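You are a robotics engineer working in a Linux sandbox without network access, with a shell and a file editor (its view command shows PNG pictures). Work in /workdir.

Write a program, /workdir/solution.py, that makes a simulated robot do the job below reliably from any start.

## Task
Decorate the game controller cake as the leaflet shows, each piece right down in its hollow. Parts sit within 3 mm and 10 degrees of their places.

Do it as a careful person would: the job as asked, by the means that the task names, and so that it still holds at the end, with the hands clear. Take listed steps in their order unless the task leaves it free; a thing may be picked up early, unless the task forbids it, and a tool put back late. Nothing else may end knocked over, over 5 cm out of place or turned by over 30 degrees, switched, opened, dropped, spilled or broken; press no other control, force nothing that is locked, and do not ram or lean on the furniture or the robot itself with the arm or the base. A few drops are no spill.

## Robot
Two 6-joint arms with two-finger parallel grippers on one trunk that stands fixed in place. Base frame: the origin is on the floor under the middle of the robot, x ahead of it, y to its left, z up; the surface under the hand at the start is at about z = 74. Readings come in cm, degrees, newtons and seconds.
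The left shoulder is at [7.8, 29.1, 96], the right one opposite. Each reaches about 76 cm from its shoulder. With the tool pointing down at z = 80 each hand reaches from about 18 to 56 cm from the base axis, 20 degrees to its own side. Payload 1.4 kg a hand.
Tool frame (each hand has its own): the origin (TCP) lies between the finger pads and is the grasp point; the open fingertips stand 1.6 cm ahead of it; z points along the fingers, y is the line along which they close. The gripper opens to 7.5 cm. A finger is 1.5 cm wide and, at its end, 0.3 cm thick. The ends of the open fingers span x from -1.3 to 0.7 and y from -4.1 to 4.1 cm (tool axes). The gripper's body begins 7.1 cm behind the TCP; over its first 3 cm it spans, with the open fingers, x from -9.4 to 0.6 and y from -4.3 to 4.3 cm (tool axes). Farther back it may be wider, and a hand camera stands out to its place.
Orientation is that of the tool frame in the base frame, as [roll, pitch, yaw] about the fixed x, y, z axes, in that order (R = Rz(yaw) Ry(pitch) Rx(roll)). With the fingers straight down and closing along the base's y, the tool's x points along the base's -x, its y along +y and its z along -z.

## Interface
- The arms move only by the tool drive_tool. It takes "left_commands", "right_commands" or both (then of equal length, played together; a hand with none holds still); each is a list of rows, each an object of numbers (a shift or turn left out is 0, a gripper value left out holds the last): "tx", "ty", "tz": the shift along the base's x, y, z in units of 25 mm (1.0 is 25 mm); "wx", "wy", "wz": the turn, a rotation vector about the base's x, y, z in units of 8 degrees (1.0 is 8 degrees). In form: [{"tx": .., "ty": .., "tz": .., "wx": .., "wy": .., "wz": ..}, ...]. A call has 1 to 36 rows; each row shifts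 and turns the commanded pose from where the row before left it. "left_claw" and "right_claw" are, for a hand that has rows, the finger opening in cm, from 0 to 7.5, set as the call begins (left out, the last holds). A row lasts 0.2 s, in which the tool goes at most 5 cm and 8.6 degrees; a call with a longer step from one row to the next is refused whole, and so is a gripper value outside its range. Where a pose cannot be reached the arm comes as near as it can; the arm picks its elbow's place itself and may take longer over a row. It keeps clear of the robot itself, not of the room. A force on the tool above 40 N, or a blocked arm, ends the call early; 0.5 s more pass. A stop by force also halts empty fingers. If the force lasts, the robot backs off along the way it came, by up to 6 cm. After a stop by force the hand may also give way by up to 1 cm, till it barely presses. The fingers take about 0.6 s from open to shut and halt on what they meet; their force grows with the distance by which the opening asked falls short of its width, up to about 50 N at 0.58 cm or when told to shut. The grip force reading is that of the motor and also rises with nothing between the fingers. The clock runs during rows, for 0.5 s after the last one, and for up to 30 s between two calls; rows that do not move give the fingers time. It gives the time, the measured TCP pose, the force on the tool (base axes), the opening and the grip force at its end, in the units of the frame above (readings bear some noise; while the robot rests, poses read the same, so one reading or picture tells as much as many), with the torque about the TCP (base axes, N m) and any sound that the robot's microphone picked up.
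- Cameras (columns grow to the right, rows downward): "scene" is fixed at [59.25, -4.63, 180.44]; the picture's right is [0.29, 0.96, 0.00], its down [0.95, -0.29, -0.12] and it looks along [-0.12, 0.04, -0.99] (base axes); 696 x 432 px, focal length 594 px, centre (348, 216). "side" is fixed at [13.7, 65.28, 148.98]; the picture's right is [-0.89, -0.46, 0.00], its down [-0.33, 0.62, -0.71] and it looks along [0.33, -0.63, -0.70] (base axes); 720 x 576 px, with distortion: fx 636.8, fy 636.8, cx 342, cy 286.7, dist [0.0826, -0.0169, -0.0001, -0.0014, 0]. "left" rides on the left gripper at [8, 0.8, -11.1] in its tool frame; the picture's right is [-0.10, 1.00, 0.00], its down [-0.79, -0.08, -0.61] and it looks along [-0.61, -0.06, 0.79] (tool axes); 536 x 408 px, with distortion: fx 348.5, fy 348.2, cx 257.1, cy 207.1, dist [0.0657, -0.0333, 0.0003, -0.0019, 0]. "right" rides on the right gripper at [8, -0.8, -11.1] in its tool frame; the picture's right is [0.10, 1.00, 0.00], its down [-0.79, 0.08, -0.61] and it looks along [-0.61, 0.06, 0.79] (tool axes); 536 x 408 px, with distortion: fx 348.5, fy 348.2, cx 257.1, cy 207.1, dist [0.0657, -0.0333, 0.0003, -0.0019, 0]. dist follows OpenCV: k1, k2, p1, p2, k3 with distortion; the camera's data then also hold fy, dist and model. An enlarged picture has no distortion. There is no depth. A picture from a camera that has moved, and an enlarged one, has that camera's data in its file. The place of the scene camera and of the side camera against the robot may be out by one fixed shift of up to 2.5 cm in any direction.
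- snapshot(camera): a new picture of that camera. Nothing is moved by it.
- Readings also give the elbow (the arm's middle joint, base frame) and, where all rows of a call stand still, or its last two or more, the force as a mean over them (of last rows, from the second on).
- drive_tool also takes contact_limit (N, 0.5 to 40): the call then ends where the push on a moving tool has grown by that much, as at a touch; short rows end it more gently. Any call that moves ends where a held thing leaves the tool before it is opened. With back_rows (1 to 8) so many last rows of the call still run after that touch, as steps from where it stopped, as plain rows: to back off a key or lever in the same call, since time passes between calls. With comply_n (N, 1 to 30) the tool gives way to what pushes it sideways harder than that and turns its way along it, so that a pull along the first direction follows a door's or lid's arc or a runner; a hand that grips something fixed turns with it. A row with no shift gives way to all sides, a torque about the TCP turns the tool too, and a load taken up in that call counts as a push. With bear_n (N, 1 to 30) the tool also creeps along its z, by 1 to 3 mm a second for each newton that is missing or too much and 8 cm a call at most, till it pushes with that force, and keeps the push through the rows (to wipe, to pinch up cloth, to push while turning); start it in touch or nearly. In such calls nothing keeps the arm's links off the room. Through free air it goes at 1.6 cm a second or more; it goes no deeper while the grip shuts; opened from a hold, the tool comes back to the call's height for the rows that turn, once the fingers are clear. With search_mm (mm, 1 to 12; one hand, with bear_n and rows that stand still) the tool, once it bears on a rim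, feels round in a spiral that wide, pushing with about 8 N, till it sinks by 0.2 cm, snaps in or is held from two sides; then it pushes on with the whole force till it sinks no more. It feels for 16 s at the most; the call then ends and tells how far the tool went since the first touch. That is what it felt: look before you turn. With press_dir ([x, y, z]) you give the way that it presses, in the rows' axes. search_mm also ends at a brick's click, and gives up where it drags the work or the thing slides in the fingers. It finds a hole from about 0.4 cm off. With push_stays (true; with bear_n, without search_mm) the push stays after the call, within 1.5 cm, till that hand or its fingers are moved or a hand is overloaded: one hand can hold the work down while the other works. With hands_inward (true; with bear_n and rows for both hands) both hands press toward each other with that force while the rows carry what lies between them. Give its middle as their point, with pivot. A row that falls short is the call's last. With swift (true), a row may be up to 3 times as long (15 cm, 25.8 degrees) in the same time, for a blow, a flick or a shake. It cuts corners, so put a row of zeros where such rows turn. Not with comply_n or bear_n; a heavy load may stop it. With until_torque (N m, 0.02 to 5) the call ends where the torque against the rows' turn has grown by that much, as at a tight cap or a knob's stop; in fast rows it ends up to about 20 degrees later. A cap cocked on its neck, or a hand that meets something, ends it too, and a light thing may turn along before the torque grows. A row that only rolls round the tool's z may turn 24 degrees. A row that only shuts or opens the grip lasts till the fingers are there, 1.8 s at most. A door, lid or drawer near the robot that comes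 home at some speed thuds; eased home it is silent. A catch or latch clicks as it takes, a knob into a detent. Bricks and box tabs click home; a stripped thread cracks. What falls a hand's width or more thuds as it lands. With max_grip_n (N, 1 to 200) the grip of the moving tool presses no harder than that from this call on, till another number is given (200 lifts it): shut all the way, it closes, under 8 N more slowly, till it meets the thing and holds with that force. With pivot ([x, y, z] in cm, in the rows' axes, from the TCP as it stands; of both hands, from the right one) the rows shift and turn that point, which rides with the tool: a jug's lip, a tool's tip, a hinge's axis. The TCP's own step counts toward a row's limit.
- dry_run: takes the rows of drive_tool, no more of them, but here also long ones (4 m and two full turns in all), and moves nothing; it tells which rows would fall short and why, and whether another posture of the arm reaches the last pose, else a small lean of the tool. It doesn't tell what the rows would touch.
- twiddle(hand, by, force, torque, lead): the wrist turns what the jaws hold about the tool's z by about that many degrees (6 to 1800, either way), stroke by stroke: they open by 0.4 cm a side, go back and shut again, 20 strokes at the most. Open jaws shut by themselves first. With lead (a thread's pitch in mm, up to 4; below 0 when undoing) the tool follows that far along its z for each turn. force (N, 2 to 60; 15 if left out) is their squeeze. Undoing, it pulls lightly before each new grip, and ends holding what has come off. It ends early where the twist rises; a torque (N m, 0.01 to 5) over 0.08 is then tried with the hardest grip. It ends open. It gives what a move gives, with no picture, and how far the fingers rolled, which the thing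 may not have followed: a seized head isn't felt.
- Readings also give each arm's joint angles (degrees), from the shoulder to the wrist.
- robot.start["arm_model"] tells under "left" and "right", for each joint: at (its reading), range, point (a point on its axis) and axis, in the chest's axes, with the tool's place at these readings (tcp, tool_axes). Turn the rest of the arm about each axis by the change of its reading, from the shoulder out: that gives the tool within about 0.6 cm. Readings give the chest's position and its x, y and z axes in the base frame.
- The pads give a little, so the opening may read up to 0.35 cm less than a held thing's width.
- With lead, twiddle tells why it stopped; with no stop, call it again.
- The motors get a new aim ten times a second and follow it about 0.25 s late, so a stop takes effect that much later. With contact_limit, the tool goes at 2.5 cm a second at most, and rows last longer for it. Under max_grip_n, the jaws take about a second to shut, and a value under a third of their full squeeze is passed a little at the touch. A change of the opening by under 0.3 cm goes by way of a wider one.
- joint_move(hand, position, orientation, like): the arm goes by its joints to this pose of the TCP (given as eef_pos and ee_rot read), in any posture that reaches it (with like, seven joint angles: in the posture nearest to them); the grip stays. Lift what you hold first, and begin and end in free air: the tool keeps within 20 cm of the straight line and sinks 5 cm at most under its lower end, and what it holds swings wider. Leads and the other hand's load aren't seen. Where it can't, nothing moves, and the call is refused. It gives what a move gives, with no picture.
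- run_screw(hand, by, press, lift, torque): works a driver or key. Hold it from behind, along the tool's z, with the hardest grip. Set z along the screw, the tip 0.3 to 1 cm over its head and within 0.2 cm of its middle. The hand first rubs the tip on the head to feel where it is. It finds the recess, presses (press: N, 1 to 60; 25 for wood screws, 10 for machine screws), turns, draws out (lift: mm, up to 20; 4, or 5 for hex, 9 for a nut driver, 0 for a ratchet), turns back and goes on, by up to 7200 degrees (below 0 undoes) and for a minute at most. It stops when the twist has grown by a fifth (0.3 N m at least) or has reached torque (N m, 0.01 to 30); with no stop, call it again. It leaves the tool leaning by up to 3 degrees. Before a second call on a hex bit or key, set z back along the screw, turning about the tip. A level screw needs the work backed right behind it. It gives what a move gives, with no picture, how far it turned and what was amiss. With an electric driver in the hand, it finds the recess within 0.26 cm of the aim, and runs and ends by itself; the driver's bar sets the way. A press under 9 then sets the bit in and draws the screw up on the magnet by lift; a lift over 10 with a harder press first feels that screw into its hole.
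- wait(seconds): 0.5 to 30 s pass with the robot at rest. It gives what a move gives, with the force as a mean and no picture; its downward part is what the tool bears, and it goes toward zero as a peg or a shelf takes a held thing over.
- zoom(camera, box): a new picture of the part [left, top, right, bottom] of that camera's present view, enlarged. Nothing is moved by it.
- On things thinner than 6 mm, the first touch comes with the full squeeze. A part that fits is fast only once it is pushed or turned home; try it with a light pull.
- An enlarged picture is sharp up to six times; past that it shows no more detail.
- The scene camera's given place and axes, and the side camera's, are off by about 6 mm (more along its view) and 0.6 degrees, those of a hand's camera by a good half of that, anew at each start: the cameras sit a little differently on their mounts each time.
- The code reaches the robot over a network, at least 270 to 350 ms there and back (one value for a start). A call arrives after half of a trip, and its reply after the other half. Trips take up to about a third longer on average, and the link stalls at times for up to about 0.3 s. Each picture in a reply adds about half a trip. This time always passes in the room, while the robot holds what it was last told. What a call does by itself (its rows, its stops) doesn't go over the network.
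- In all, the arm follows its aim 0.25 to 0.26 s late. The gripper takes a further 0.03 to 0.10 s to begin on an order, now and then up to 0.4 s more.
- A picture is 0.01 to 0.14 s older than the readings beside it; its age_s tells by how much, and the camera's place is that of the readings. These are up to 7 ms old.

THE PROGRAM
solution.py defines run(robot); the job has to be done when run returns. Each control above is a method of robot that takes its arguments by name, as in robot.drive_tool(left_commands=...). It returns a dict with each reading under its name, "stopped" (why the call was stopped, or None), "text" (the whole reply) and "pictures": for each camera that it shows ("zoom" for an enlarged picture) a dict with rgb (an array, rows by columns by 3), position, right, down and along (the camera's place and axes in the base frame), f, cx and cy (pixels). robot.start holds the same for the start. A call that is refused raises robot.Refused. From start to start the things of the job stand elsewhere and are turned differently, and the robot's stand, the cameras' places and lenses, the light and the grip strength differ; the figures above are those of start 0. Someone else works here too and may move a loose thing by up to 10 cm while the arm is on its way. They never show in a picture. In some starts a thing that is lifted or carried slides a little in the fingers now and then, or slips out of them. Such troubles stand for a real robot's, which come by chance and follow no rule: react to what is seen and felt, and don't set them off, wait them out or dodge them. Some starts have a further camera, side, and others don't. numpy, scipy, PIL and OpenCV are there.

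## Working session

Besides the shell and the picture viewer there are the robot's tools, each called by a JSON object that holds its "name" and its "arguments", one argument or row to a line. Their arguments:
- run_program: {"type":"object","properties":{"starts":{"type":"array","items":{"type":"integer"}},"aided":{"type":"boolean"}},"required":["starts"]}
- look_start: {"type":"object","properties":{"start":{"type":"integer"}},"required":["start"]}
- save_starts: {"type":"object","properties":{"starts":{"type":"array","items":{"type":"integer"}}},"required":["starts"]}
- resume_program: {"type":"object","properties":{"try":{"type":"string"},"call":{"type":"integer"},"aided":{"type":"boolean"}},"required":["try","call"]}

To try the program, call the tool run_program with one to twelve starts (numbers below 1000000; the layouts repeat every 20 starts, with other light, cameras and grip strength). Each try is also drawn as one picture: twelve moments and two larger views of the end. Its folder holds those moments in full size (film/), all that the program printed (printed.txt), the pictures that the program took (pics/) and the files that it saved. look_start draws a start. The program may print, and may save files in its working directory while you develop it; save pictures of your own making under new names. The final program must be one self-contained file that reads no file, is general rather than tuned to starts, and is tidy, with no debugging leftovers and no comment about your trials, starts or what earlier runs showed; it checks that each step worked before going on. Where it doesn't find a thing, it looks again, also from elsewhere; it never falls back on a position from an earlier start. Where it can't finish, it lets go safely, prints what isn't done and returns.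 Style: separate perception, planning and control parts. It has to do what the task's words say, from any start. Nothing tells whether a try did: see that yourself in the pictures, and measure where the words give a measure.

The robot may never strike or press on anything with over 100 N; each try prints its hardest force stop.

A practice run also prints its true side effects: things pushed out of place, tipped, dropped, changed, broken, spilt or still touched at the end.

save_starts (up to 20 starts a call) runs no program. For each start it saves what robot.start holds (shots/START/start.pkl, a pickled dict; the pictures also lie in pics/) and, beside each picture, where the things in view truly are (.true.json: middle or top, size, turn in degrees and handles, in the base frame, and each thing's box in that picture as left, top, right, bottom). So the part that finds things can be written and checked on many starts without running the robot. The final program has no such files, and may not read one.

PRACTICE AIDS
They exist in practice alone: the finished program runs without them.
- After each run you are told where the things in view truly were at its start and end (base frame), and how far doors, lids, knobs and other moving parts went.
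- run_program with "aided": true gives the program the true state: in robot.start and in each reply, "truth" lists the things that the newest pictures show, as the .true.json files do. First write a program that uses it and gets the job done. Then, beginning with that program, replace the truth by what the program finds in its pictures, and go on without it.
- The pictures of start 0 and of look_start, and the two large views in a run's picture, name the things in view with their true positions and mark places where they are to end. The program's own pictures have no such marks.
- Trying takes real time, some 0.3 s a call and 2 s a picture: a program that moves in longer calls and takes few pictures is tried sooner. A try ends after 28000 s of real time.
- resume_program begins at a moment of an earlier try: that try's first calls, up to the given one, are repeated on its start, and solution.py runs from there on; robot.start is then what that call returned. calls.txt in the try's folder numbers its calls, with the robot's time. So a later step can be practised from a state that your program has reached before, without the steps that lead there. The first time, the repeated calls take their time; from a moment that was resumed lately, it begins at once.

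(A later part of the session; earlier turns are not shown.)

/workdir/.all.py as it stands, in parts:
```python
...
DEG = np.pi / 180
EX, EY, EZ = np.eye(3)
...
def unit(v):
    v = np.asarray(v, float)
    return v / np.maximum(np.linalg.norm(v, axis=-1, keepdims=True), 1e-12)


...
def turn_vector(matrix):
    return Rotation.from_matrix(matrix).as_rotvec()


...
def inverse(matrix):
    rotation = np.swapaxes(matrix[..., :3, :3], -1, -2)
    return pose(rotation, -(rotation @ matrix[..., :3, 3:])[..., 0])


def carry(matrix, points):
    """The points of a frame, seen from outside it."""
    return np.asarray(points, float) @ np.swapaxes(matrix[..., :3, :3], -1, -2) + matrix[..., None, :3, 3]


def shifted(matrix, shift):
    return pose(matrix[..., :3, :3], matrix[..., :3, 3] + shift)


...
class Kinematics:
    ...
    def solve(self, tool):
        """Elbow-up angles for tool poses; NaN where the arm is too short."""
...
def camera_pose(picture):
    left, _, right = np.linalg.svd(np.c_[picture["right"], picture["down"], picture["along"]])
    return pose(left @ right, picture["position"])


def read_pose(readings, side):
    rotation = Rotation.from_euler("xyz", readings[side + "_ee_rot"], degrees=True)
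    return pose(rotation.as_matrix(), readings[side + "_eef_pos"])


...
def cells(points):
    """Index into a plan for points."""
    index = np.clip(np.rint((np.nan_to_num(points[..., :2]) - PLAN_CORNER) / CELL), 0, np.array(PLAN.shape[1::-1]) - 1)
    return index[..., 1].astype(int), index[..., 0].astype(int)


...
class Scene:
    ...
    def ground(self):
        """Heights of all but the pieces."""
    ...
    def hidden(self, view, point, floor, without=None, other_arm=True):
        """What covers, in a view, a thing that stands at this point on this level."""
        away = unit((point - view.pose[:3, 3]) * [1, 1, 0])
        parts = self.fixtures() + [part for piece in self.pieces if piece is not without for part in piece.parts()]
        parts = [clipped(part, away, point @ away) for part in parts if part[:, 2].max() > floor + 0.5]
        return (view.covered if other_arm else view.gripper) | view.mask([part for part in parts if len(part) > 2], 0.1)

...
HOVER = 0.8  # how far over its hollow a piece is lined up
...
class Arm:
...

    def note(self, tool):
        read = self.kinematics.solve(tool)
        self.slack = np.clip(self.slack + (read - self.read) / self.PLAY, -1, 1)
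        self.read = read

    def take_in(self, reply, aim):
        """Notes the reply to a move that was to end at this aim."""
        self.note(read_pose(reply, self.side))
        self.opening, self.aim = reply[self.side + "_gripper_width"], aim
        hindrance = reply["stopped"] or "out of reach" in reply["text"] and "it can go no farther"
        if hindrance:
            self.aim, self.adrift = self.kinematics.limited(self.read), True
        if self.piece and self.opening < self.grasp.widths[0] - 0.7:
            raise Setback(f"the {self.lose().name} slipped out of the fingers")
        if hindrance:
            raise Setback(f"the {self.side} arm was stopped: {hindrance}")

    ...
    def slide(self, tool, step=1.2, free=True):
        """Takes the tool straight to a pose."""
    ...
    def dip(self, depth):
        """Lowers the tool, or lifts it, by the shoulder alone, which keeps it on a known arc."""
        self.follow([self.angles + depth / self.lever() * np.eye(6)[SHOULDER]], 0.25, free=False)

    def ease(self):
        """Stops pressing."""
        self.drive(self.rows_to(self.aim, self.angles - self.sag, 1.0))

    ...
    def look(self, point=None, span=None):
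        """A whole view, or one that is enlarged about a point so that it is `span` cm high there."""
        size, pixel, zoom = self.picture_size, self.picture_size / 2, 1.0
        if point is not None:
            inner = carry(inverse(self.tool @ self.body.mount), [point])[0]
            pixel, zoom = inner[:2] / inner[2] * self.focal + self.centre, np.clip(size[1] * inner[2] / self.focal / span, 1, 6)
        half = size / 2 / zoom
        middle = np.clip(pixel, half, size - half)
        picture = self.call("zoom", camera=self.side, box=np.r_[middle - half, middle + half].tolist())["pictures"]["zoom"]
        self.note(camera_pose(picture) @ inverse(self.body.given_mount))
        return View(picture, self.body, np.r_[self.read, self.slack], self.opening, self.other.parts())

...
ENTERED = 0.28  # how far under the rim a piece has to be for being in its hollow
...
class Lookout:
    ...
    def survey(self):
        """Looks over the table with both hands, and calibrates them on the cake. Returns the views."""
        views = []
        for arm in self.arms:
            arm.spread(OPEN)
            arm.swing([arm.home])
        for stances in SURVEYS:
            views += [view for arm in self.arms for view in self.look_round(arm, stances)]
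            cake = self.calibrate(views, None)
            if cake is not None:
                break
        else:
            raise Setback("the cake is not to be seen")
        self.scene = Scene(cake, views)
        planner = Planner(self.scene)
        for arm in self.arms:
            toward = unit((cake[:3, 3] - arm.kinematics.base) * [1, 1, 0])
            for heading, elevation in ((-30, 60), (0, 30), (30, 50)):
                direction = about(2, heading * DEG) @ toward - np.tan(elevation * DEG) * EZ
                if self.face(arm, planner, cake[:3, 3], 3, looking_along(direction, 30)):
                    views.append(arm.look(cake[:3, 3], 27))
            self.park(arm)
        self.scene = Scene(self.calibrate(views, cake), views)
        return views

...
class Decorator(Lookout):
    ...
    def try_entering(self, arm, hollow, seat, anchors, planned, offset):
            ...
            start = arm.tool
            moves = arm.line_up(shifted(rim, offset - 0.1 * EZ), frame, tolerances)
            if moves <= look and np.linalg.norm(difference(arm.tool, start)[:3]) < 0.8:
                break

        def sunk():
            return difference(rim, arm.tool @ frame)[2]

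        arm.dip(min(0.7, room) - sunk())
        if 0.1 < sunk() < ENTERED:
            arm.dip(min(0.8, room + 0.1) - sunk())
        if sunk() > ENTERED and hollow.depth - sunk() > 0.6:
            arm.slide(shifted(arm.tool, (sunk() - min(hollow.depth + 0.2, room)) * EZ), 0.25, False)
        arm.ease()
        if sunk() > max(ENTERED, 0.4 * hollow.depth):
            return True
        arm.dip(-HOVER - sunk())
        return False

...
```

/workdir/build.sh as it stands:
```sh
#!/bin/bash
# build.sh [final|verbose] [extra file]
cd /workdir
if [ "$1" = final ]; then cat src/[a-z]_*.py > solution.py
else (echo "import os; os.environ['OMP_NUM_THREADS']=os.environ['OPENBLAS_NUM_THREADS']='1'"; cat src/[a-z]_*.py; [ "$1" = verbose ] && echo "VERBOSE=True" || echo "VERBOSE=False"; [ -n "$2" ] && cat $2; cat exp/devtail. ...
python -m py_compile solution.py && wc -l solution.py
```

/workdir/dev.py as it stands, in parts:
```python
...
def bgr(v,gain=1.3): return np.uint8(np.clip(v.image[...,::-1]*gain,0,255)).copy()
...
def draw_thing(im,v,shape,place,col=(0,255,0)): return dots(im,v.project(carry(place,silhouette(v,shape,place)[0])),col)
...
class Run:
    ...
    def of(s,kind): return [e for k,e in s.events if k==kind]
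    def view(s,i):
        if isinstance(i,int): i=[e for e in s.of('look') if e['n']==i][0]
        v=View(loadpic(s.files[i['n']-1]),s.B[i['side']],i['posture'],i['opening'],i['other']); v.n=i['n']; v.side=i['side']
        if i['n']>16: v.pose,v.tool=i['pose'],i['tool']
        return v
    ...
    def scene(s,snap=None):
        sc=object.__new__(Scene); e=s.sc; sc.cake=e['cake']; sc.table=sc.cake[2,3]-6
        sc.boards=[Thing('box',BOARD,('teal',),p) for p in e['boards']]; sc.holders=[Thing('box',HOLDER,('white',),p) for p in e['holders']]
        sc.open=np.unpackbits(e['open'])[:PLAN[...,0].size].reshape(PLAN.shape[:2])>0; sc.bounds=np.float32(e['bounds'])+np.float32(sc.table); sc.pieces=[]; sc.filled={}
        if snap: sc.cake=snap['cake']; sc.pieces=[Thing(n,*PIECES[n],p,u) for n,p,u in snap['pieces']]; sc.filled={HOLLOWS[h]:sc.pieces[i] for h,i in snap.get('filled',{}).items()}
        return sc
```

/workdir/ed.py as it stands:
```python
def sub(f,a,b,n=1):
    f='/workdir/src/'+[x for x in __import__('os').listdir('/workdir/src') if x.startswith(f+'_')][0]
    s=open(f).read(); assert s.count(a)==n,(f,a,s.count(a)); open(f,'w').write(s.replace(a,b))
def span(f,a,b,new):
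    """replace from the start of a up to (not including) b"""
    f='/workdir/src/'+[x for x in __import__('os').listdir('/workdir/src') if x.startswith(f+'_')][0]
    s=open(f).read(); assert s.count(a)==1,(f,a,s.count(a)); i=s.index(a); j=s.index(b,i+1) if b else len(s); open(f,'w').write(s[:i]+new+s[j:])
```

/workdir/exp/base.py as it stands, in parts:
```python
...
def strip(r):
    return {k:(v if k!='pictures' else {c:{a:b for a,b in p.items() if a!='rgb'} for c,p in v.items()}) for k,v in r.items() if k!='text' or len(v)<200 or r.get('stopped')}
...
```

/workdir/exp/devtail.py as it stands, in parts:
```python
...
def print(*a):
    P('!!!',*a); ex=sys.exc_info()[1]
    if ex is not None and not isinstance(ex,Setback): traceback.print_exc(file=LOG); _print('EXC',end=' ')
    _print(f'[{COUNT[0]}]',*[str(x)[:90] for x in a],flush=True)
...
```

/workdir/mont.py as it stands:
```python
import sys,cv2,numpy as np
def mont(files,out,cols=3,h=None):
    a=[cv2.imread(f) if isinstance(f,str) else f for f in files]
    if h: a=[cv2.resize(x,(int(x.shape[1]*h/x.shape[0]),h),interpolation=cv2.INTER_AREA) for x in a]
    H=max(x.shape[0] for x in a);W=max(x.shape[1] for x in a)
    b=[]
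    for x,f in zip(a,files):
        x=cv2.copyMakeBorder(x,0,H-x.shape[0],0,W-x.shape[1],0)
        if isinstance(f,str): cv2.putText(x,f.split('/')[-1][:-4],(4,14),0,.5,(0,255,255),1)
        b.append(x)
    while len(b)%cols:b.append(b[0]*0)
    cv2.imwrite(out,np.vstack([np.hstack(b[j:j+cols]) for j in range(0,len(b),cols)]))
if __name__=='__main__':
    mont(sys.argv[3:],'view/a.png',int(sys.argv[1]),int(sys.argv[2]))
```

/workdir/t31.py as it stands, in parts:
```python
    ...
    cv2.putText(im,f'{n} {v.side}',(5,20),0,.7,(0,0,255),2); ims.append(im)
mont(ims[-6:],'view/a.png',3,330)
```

```bash
cd /workdir && python - <<'E'
from ed import *
sub('h','''        self.note(camera_pose(picture) @ inverse(self.body.given_mount))
''','')
sub('h','''    def note(self, tool):
        read = self.kinematics.solve(tool)
        self.slack = np.clip(self.slack + (read - self.read) / self.PLAY, -1, 1)
        self.read = read

''','')
sub('h','''        self.note(read_pose(reply, self.side))
        self.opening, self.aim = reply[self.side + "_gripper_width"], aim
''','''        read = self.kinematics.solve(read_pose(reply, self.side))
        self.slack = np.clip(self.slack + (read - self.read) / self.PLAY, -1, 1)
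        self.read, self.opening, self.aim = read, reply[self.side + "_gripper_width"], aim
''')
span('i','        arm.dip(min(0.7, room) - sunk())','        arm.dip(-HOVER','''        arm.dip(min(0.7, room) - sunk())
        for _ in range(2):
            if 0.12 < sunk() < min(hollow.depth, room) - 0.2:
                arm.slide(shifted(arm.tool, (sunk() - min(hollow.depth + 0.15, room)) * EZ), 0.25, False)
        arm.ease()
        if sunk() > max(ENTERED, 0.4 * hollow.depth):
            return True
''')
E
grep -n "given_mount" src/*.py; awk -F'[[|]' '$2>=22 && $2<=30' runs/022_start15/log.txt | cut -c1-130;  awk -F'[[|]' '$2>=17 && $2<=44' runs/022_start17/log.txt | cut -c1-130; grep -h "seated?" runs/022*/log.txt | awk '{print}' | python -c "
import sys,re
import numpy as np
rows=[]
for l in sys.stdin:
    m=re.findall(r'\[([^\]]*)\]',l); n=l.split('?')[1].split('[')[0].strip().split()[-1]
    d=np.array(m[1].split(),float); t=np.array(m[2].split(),float); s=np.array(m[3].split(),float)
    rows.append((n,np.linalg.norm(d),abs(d[2]),np.linalg.norm(t[:2]),s.min(),s.max()))
for n in set(r[0] for r in rows):
    a=np.array([r[1:] for r in rows if r[0]==n]); print(n,len(a),'max d, dz, tilt',a[:,:3].max(0).round(2),'min supports',a[:,3:].min(0))
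"; grep -h "shut" runs/022*/log.txt | awk '{print $NF}' | sort -n | head -8 | xargs; grep -h pressed runs/022*/log.txt
```

```text
src/d_calibration.py:30:        self.given_mount = inverse(read_pose(start, side)) @ camera_pose(start["pictures"][side])
src/d_calibration.py:31:        self.mount, self.tint, self.errors = self.given_mount, WOOD_TINT, self.USUAL
src/i_job.py:106:            if arm.body.mount is arm.body.given_mount:
[22|53] locate stick [36.18 31.78 76.11] tilt 0 s[0.9  0.61] clear el [62, 25] 
[23|55] locate stick [36.18 31.77 76.12] tilt 0 s[0.91 0.62 0.85] clear el [62, 25, 46] 
[25|59] locate stick [64.15 29.09 74.85] tilt 76 s[0.52 0.79] clear el [57, 28] 
[26|61] locate stick [63.24 28.99 74.95] tilt 76 s[0.2  0.42 0.47] UNCLEAR el [57, 28, 41] 
[27|63] locate stick [63.46 29.21 74.92] tilt 76 s[0.3  0.77 0.7  0.69] clear el [57, 28, 40, 33] 
[29|67] locate bar [34.71 21.18 74.57] tilt 0 s[0.93 0.81] clear el [61, 33] 
[18|44] locate stick [49.9  47.19 76.48] tilt 0 s[0.86 0.04] clear el [62, 25] 
[21|50] locate bar [61.52 39.47 74.73] tilt 90 s[0.81 0.9 ] clear el [58, 31] 
[23|55] locate cross [42.02 37.02 76.03] tilt 0 s[0.93 0.88] clear el [62, 25] 
[25|59] locate stick [53.07 37.45 77.46] tilt 0 s[0.31 0.74] clear el [62, 24] 
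[26|61] locate stick [52.8  37.21 77.5 ] tilt 0 s[0.75 0.7  0.81] clear el [62, 25, 47] 
[28|65] locate bar [37.49 24.73 74.96] tilt 0 s[0.92 0.85] clear el [63, 33] 
[30|69] locate yellow button [37.5   2.31 74.99] tilt 0 s[0.93 0.77] clear el [63, 26] [1. 1.]
[32|74] locate green button [64.77 -1.25 74.93] tilt 0 s[0.83 0.73] clear el [44, 25] [1. 1.]
[34|78] locate pink button [ 38.84 -14.53  74.93] tilt 0 s[0.92 0.84] clear el [62, 33] [0.9 1. ]
[36|82] locate red button [ 49.53 -23.69  75.92] tilt 0 s[0.93 0.75] clear el [63, 26] [0.8 1. ]
[38|86] locate orange button [ 57.3  -33.72  74.87] tilt 0 s[0.84 0.86] clear el [55, 33] [1. 1.]
[38|86] SEARCH stick [49.9  47.19 76.48]
[41|92] locate stick [57.77 50.24 75.31] tilt 76 s[0.81 0.83] clear el [59, 27] 
[41|92] search -> [57.77 50.24 75.31]
[41|92] ===== cross t 610 cpu 69 sim 273
[42|95]   aim_at [ 0.14  0.03 -0.04] [ 0.3 -0.1  0.2] s [0.92] 221 
[43|97]   aim_at [ 0.01 -0.06 -0.02] [ 0.1 -0.  -0. ] s [0.93] 220 
[43|99]     trim [-0.12 -0.09 -0.15] -> [-0.06 -0.06 -0.01]
[43|100]   shut left 4.96 lean 15 tips 1.14
[44|102]   check_hold [ 0.01 -0.    0.03] [-0.1 -0.4 -0.1] s [0.95] 188 
[44|102] dest [53.38 17.06 80.56] tilt 0 IN bend 51 lean 15
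bar 24 max d, dz, tilt [0.18 0.17 3.42] min supports [0.67 0.79]
stick 24 max d, dz, tilt [0.18 0.18 3.06] min supports [0.42 0.55]
button 48 max d, dz, tilt [0.11 0.05 1.06] min supports [0.   0.68]
cross 12 max d, dz, tilt [0.1  0.03 0.78] min supports [0.   0.85]
0.23 0.24 0.32 0.34 0.37 0.37 0.52 0.54
[73|196]   pressed [ 0.03  0.03 -0.79]
[102|293]   pressed [-0.1   0.09 -0.37]
[112|320]   pressed [-0.01  0.05 -0.36]
[65|168]   pressed [-0.14  0.41 -0.42]
[71|192]   pressed [-0.03  0.17 -0.72]
[121|352]   pressed [-0.23 -0.45 -0.46]
[167|505]   pressed [-0.02  0.3  -0.38]
[81|219]   pressed [-0.07 -0.08 -0.33]
[96|277]   pressed [-0.14 -0.03 -0.63]
[131|400]   pressed [ 0.08  0.05 -0.65]
```

```bash
cd /workdir && cat > t32.py <<'E'
from dev import *
# t32.py run n : the views of the locate that ended at picture n
R=Run(sys.argv[1]); ims=[]
for n in map(int,sys.argv[2:]):
  e=[e for e in R.of('locate') if e['views'][-1]['n']==n][0]; sc=R.scene(e['scene']); th=sc.pieces[e['index']]
  for i in e['views']:
    v=R.view(i); im=bgr(v); hid=sc.hidden(v,e['near'],sc.ground()[cells(e['near'])],th); im[hid]=im[hid]*.8+np.array([0,0,40]); draw_thing(im,v,th.shape,e['place']); cv2.putText(im,f'{v.n} {v.side}',(5,20),0,.7,(0,0,255),2); ims.append(im)
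mont(ims,'view/a.png',4 if len(ims)>3 else 3,300)
E
python t32.py runs/022_start15 27
```

```text
(no output)
```

View /workdir/view/a.png

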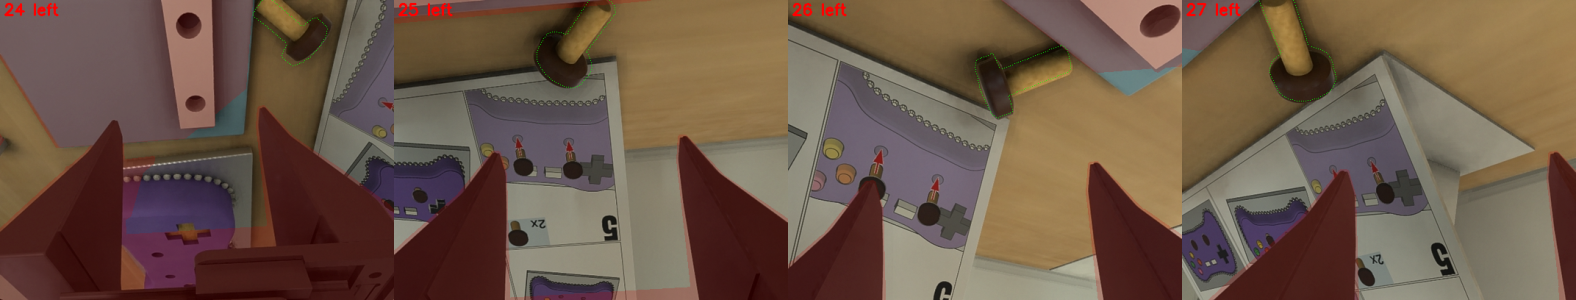

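```bash
cd /workdir && cat > t33.py <<'E'
from dev import *
rows=[]
for run in sys.argv[1:]:
    R=Run(run)
    for e in R.of('anchor'):
        if e['doubt']<.3: continue
        p=e['raw']['pose']; cake=e['scene']['cake']; ray=p[:3,:3]@unit(np.r_[(np.array([268,204])-e['raw']['centre'])/e['raw']['focal'],1]); t=p[:3,3]+ray*(cake[2,3]-p[2,3])/ray[2]
        d=carry(e['after'],[t])[0]-t; q=e['raw']['posture'][:6]/DEG
        rows.append(np.r_[int(run.split('start')[1]),e['raw']['n'],np.linalg.norm(d-ray*(d@ray)),d@ray,np.linalg.norm(turn_vector(e['after'][:3,:3]))/DEG,q])
rows=np.array(rows)
for lo,hi in((0,20),(20,40),(40,60),(60,90),(90,180)):
    r=rows[(abs(rows[:,-1])>=lo)&(abs(rows[:,-1])<hi)]; print('roll',lo,hi,len(r),'across rms %.2f max %.2f along rms %.2f max %.2f'%(np.sqrt((r[:,2]**2).mean()),r[:,2].max(),np.sqrt((r[:,3]**2).mean()),abs(r[:,3]).max()))
np.set_printoptions(precision=1); print(rows[np.argsort(-rows[:,2])[:10]])
E
python t33.py runs/022_start*; python - <<'E'
from dev import *
for run in sorted(glob.glob('runs/022*')):
    R=Run(run); print(run[-3:],[(e['side'][0],*np.int32(e['posture'][3:6]/DEG).tolist()) for e in R.of('look') if 11<=e['n']<=16])
R=Run('runs/022_start15'); print([np.int32(e['posture'][:6]/DEG).tolist() for e in R.of('look') if 24<=e['n']<=27])
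E
grep -h aim_at runs/022*/log.txt | python -c "
import sys,re
import numpy as np
a=np.array([np.array(re.findall(r'\[([^\]]*)\]',l)[1].split(),float) for l in sys.stdin]); n=np.linalg.norm(a,axis=1); print(len(n),np.percentile(n,[50,75,90,97,100]))"
```

```text
roll 0 20 43 across rms 0.15 max 0.36 along rms 0.08 max 0.21
roll 20 40 39 across rms 0.17 max 0.35 along rms 0.11 max 0.29
roll 40 60 21 across rms 0.23 max 0.52 along rms 0.12 max 0.27
roll 60 90 9 across rms 0.26 max 0.49 along rms 0.18 max 0.29
roll 90 180 9 across rms 0.29 max 0.62 along rms 0.19 max 0.36
[[   0.    80.     0.6    0.2    0.7   10.4   66.9   47.6   57.7   34.9 -105.4]
 [  13.    85.     0.5   -0.2    0.5  -14.4   11.    91.3   53.4  -27.3  -50.6]
 [  19.   138.     0.5   -0.2    0.6   14.    45.1   63.7   60.3   36.8   72.2]
 [  13.   109.     0.5   -0.3    0.6   -5.2   26.8   83.4   64.5  -27.8  -80.1]
 [  19.    88.     0.4   -0.1    0.6    2.2   41.8   54.6   58.1   39.4   53.4]
 [  15.   120.     0.4    0.4    0.1   44.6   56.8   60.9   60.4  -29.    92.7]
 [  19.    68.     0.4    0.1    0.1   33.7   55.7   58.2   27.7   -2.2   -4.7]
 [  13.    72.     0.4   -0.2    0.5  -14.9   27.6   79.9   41.   -18.4  -31.9]
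 [  17.    55.     0.3   -0.1    0.3   10.2   50.    49.4   52.8   34.7   46.1]
 [  17.   106.     0.3   -0.     0.3  -32.    52.6   62.8   26.1   -0.6    4.2]]
rt0 [('l', 76, -13, -56), ('l', 22, -1, 2), ('l', 64, 11, 36), ('r', 66, -15, -34), ('r', 39, -2, 0), ('r', 68, 9, 33)]
rt1 [('l', 75, -4, -56), ('l', 29, 0, -3), ('l', 53, 13, 31), ('r', 79, -11, -53), ('r', 21, 1, 3), ('r', 68, 13, 36)]
t13 [('l', 72, -6, -34), ('l', 33, 1, -3), ('l', 56, 14, 31), ('r', 67, -6, -26), ('r', 26, -2, 5), ('r', 45, 10, 39)]
t15 [('l', 70, -13, -59), ('l', 18, 0, 0), ('l', 59, 12, 34), ('r', 74, -10, -57), ('r', 20, 2, -1), ('r', 61, 15, 32)]
t17 [('l', 68, -11, -31), ('l', 30, -3, 0), ('l', 52, 10, 35), ('r', 75, -19, -57), ('r', 25, 0, 2), ('r', 53, 18, 37)]
t19 [('l', 71, -7, -34), ('l', 34, 0, -2), ('l', 56, 13, 31), ('r', 68, -14, -42), ('r', 42, 1, 0), ('r', 56, 18, 33)]
[[-4, 62, 39, 77, -7, -86], [0, 37, 96, 0, 0, 1], [-9, 59, 44, 54, 23, 49], [11, 61, 44, 42, -24, -35]]
129 [0.14422205 0.26324893 0.35731659 0.45903939 0.67867518]
```

```bash
cd /workdir && python - <<'E'
from ed import *
sub('i','((-30, 60), (0, 30), (30, 50))','((-65, 35), (-25, 62), (0, 30), (25, 55), (65, 35))')
E
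sed -i 's/if i\[.n.\]>16/if i["n"]>s.sc["views"][-1]["n"]/' dev.py; grep -n 's.sc\["views"\]' dev.py | cut -c1-100; ./build.sh dev
```

```text
62:        if i["n"]>s.sc["views"][-1]["n"]: v.pose,v.tool=i['pose'],i['tool']
2357 solution.py
```

{"name": "run_program", "arguments": {
  "starts": [42,43,44,45,46,48,51,52,54,56],
  "aided": true
}}

```text
start 42: the program ran to its end; ended at 1665 s after 594 calls; force stops 0; side effects: none; picture: runs/023_start42/film.png
truly, at the start (base frame, cm): controller cake middle [52.8, -2.0, 77.0], turned -88.0 degrees; pink sugar button middle [48.4, -21.5, 75.0], turned -162.0 degrees; green sugar button middle [37.9, 0.4, 75.0], turned -95.0 degrees; yellow sugar button middle [42.5, -25.8, 75.9], turned -133.0 degrees; orange sugar button middle [53.3, -44.1, 75.0], turned -149.0 degrees; sugar cross middle [42.6, 37.1, 74.9], turned 36.0 degrees; sugar bar middle [43.0, 25.9, 75.9], turned -161.0 degrees; chocolate thumb stick middle [62.5, 29.3, 76.4], turned 79.0 degrees; sugar bar middle [53.7, 18.7, 75.9], turned 111.0 degrees; chocolate thumb stick middle [62.5, 18.2, 76.4], turned 135.0 degrees; red sugar button middle [46.5, -35.5, 75.9], turned 90.0 degrees; button board middle [51.5, -31.5, 74.5], turned -90.0 degrees; folded blue t-shirt middle [49.2, 72.1, 77.1], turned -89.0 degrees; stick board middle [51.5, 24.5, 75.4], turned -90.0 degrees; folded navy t-shirt middle [49.5, 72.5, 75.0], turned -91.0 degrees
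truly, at the end (base frame, cm): controller cake middle [52.8, -2.0, 77.0], turned -88.0 degrees; pink sugar button middle [57.8, -10.7, 80.3], turned 21.0 degrees; green sugar button middle [55.4, -13.2, 80.3], turned -117.0 degrees; yellow sugar button middle [52.8, -10.7, 80.3], turned -5.0 degrees; orange sugar button middle [55.3, -8.3, 80.3], turned -115.0 degrees; sugar cross middle [54.9, 6.9, 80.3], turned 2.0 degrees; sugar bar middle [56.3, -3.8, 80.3], turned -89.0 degrees; chocolate thumb stick middle [50.5, -6.1, 80.4], turned 47.0 degrees; sugar bar middle [56.3, 0.1, 80.3], turned 94.0 degrees; chocolate thumb stick middle [50.3, 1.9, 80.4], turned 122.0 degrees; red sugar button middle [46.5, -35.5, 75.9], turned 90.0 degrees; button board middle [51.5, -31.5, 74.5], turned -90.0 degrees; stick board middle [51.5, 24.5, 75.4], turned -90.0 degrees
[161] All pieces are in place.

start 43: the simulator could not run this start; take another

start 44: the program ran to its end; ended at 1467 s after 523 calls; force stops 0; side effects: none; picture: runs/023_start44/film.png
truly, at the start (base frame, cm): controller cake middle [45.7, -9.5, 77.0], turned 172.0 degrees; pink sugar button middle [55.6, -47.2, 75.0], turned -1.0 degrees; green sugar button middle [44.7, -26.5, 75.0], turned 146.0 degrees; yellow sugar button middle [60.1, -26.1, 75.0], turned -56.0 degrees; orange sugar button middle [53.2, -25.4, 75.0], turned 87.0 degrees; sugar cross middle [45.2, 31.7, 74.9], turned -59.0 degrees; sugar bar middle [40.4, 24.8, 74.9], turned 40.0 degrees; chocolate thumb stick middle [54.3, 19.9, 77.4], turned -142.0 degrees; sugar bar middle [50.6, 26.0, 75.9], turned 180.0 degrees; chocolate thumb stick middle [58.5, 12.4, 77.4], turned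 -149.0 degrees; folded blue t-shirt middle [49.2, 67.1, 77.1], turned -89.0 degrees; folded navy t-shirt middle [49.5, 67.5, 75.0], turned -91.0 degrees; red sugar button middle [46.5, -40.5, 75.9], turned 90.0 degrees; button board middle [51.5, -36.5, 74.5], turned -90.0 degrees; stick board middle [51.5, 19.5, 75.4], turned -90.0 degrees
truly, at the end (base frame, cm): controller cake middle [45.7, -9.5, 77.0], turned 172.0 degrees; pink sugar button middle [36.3, -13.1, 80.3], turned 129.0 degrees; green sugar button middle [34.1, -10.3, 80.3], turned 95.0 degrees; yellow sugar button middle [36.9, -8.1, 80.4], turned -123.0 degrees; orange sugar button middle [39.1, -11.0, 80.3], turned -140.0 degrees; sugar cross middle [54.0, -13.0, 80.3], turned -8.0 degrees; sugar bar middle [47.2, -13.3, 80.3], turned -7.0 degrees; chocolate thumb stick middle [42.0, -6.5, 80.4], turned -175.0 degrees; sugar bar middle [43.1, -12.7, 80.3], turned 172.0 degrees; chocolate thumb stick middle [50.0, -7.7, 80.4], turned -171.0 degrees; red sugar button middle [46.5, -40.5, 75.9], turned 90.0 degrees; button board middle [51.5, -36.5, 74.5], turned -90.0 degrees; stick board middle [51.5, 19.5, 75.4], turned -90.0 degrees
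[51] bar: there is no clear way for the right arm
[132] stick: the stick doesn't seem to sit right
[148] All pieces are in place.

start 45: the simulator could not run this start; take another

start 46: the simulator could not run this start; take another

start 48: the simulator could not run this start; take another

start 51: the simulator could not run this start; take another

start 52: the simulator could not run this start; take another

start 54: the program ran to its end; ended at 1954 s after 708 calls; force stops 0; side effects: none; picture: runs/023_start54/film.png
truly, at the start (base frame, cm): controller cake middle [51.9, 0.8, 77.0], turned -87.0 degrees; pink sugar button middle [62.1, -34.9, 75.0], turned 32.0 degrees; green sugar button middle [53.8, -18.4, 75.9], turned 11.0 degrees; yellow sugar button middle [54.7, -32.6, 75.9], turned -156.0 degrees; orange sugar button middle [43.3, -26.9, 75.9], turned -163.0 degrees; sugar cross middle [61.4, 31.2, 75.8], turned 154.0 degrees; sugar bar middle [49.8, 41.2, 74.9], turned 109.0 degrees; chocolate thumb stick middle [56.3, 41.0, 76.4], turned 69.0 degrees; sugar bar middle [35.6, 22.2, 74.9], turned 27.0 degrees; chocolate thumb stick middle [36.4, 16.4, 76.4], turned -70.0 degrees; red sugar button middle [46.5, -30.5, 75.9], turned 90.0 degrees; button board middle [51.5, -26.5, 74.5], turned -90.0 degrees; stick board middle [51.5, 29.5, 75.4], turned -90.0 degrees; folded blue t-shirt middle [49.2, 77.1, 77.1], turned -89.0 degrees; folded navy t-shirt middle [49.5, 77.5, 75.0], turned -91.0 degrees
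truly, at the end (base frame, cm): controller cake middle [45.2, -17.8, 77.0], turned -70.0 degrees; pink sugar button middle [52.7, -24.5, 80.3], turned 57.0 degrees; green sugar button middle [51.2, -27.6, 80.3], turned 58.0 degrees; yellow sugar button middle [48.2, -26.1, 80.4], turned -96.0 degrees; orange sugar button middle [49.6, -23.0, 80.3], turned -57.0 degrees; sugar cross middle [44.5, -8.7, 80.3], turned 110.0 degrees; sugar bar middle [48.0, -14.7, 80.3], turned 109.0 degrees; chocolate thumb stick middle [41.7, -14.9, 80.4], turned 7.0 degrees; sugar bar middle [49.3, -18.5, 80.3], turned 108.0 degrees; chocolate thumb stick middle [44.4, -22.4, 80.4], turned -112.0 degrees; red sugar button middle [49.1, -46.2, 75.9], turned 110.0 degrees; stick board middle [51.5, 29.5, 75.4], turned -90.0 degrees; button board middle [52.7, -41.2, 74.5], turned -70.0 degrees
[48] cross: the fingers are held up beside the cross
[52] cross: the fingers are held up beside the cross
[56] cross: the fingers are held up beside the cross
[64] cross: the cake's hollows are not where they were
[70] bar: there is no clear way for the right arm
[72] bar: there is no clear way for the right arm
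[74] bar: there is no clear way for the right arm
[76] bar: there is no clear way for the right arm
[78] bar: there is no clear way for the right arm
[80] bar: there is no clear way for the right arm
[82] bar: there is no clear way for the right arm
[84] bar: there is no clear way for the right arm
[127] green button: there is no way to grasp the green button
[140] orange button: there is no way to grasp the orange button
[156] yellow button: the yellow button is no longer where it was
[193] All pieces are in place.

start 56: the program ran to its end; ended at 1411 s after 516 calls; force stops 0; side effects: none; picture: runs/023_start56/film.png
truly, at the start (base frame, cm): controller cake middle [42.5, 1.3, 77.0], turned -80.0 degrees; pink sugar button middle [60.6, -38.5, 75.0], turned 73.0 degrees; green sugar button middle [59.4, -19.7, 75.9], turned -55.0 degrees; yellow sugar button middle [40.7, -21.4, 75.0], turned 9.0 degrees; orange sugar button middle [55.5, -34.3, 75.9], turned 11.0 degrees; sugar cross middle [47.5, 41.5, 74.9], turned -47.0 degrees; sugar bar middle [64.4, 28.7, 74.9], turned 171.0 degrees; chocolate thumb stick middle [39.1, 26.6, 76.4], turned -57.0 degrees; sugar bar middle [55.6, 41.3, 74.6], turned -121.0 degrees; chocolate thumb stick middle [45.2, 23.1, 77.4], turned -103.0 degrees; red sugar button middle [46.5, -30.5, 75.9], turned 90.0 degrees; button board middle [51.5, -26.5, 74.5], turned -90.0 degrees; stick board middle [51.5, 29.5, 75.4], turned -90.0 degrees
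truly, at the end (base frame, cm): controller cake middle [42.5, 1.3, 77.0], turned -80.0 degrees; pink sugar button middle [48.7, -6.6, 80.3], turned 106.0 degrees; green sugar button middle [46.8, -9.4, 80.3], turned -35.0 degrees; yellow sugar button middle [43.7, -7.4, 80.4], turned 34.0 degrees; orange sugar button middle [45.9, -4.5, 80.3], turned 39.0 degrees; sugar cross middle [43.3, 10.5, 80.3], turned 10.0 degrees; sugar bar middle [46.4, -0.1, 80.3], turned 99.0 degrees; chocolate thumb stick middle [39.5, 4.9, 80.4], turned -96.0 degrees; sugar bar middle [45.6, 3.9, 80.3], turned 99.0 degrees; chocolate thumb stick middle [40.8, -3.0, 80.4], turned -136.0 degrees; red sugar button middle [46.5, -30.5, 75.9], turned 90.0 degrees; button board middle [51.5, -26.5, 74.5], turned -90.0 degrees; stick board middle [51.5, 29.5, 75.4], turned -90.0 degrees
[151] All pieces are in place.
```

```bash
cd /workdir; ls; ls runs | tail -30; wc -l src/*.py; cat build.sh
```

```text
__pycache__
bexp.sh
build.sh
data
dev.py
ed.py
exp
lay.py
mont.py
mv.py
mv2.py
mv3.py
mv4.py
mv5.py
mv6.py
pics
plot.py
runs
shots
solution.py
src
start0
t1.py
t10.py
t11.py
t12.py
t13.py
t14.py
t15.py
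t16.py
t17.py
t18.py
t19.py
t2.py
t20.py
t21.py
t22.py
t23.py
t24.py
t25.py
t26.py
t27.py
t28.py
t29.py
t3.py
t30.py
t31.py
t32.py
t33.py
t4.py
t5.py
t6.py
t7.py
t8.py
t9.py
tr.py
v0.py
view
015_start29
015_start33
015_start35
015_start37
015_start39
016_start10
017_start10
018_start10
019_start10
020_start10
020_start18
020_start7
020_start9
021_start18
022_start0
022_start1
022_start13
022_start15
022_start17
022_start19
023_start42
023_start43
023_start44
023_start45
023_start46
023_start48
023_start51
023_start52
023_start54
023_start56
   158 src/a_geometry.py
   178 src/b_models.py
   362 src/c_vision.py
   122 src/d_calibration.py
   427 src/e_scene.py
   337 src/g_planning.py
   215 src/h_control.py
   455 src/i_job.py
  2254 total
#!/bin/bash
# build.sh [final|verbose] [extra file]
cd /workdir
if [ "$1" = final ]; then cat src/[a-z]_*.py > solution.py
else (echo "import os; os.environ['OMP_NUM_THREADS']=os.environ['OPENBLAS_NUM_THREADS']='1'"; cat src/[a-z]_*.py; [ "$1" = verbose ] && echo "VERBOSE=True" || echo "VERBOSE=False"; [ -n "$2" ] && cat $2; cat exp/devtail.py) > solution.py; fi
python -m py_compile solution.py && wc -l solution.py
```

```bash
cd /workdir; ls runs/023_start54; ls runs/023_start54/pics | head; ls runs/023_start54/pics | wc -l
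```

```text
calls.txt
ev.pkl
film
film.png
log.txt
pics
printed.txt
solution.py
000_left.json
000_left.png
000_right.json
000_right.png
000_scene.json
000_scene.png
000_side.json
000_side.png
013_zoom.json
013_zoom.png
394
```

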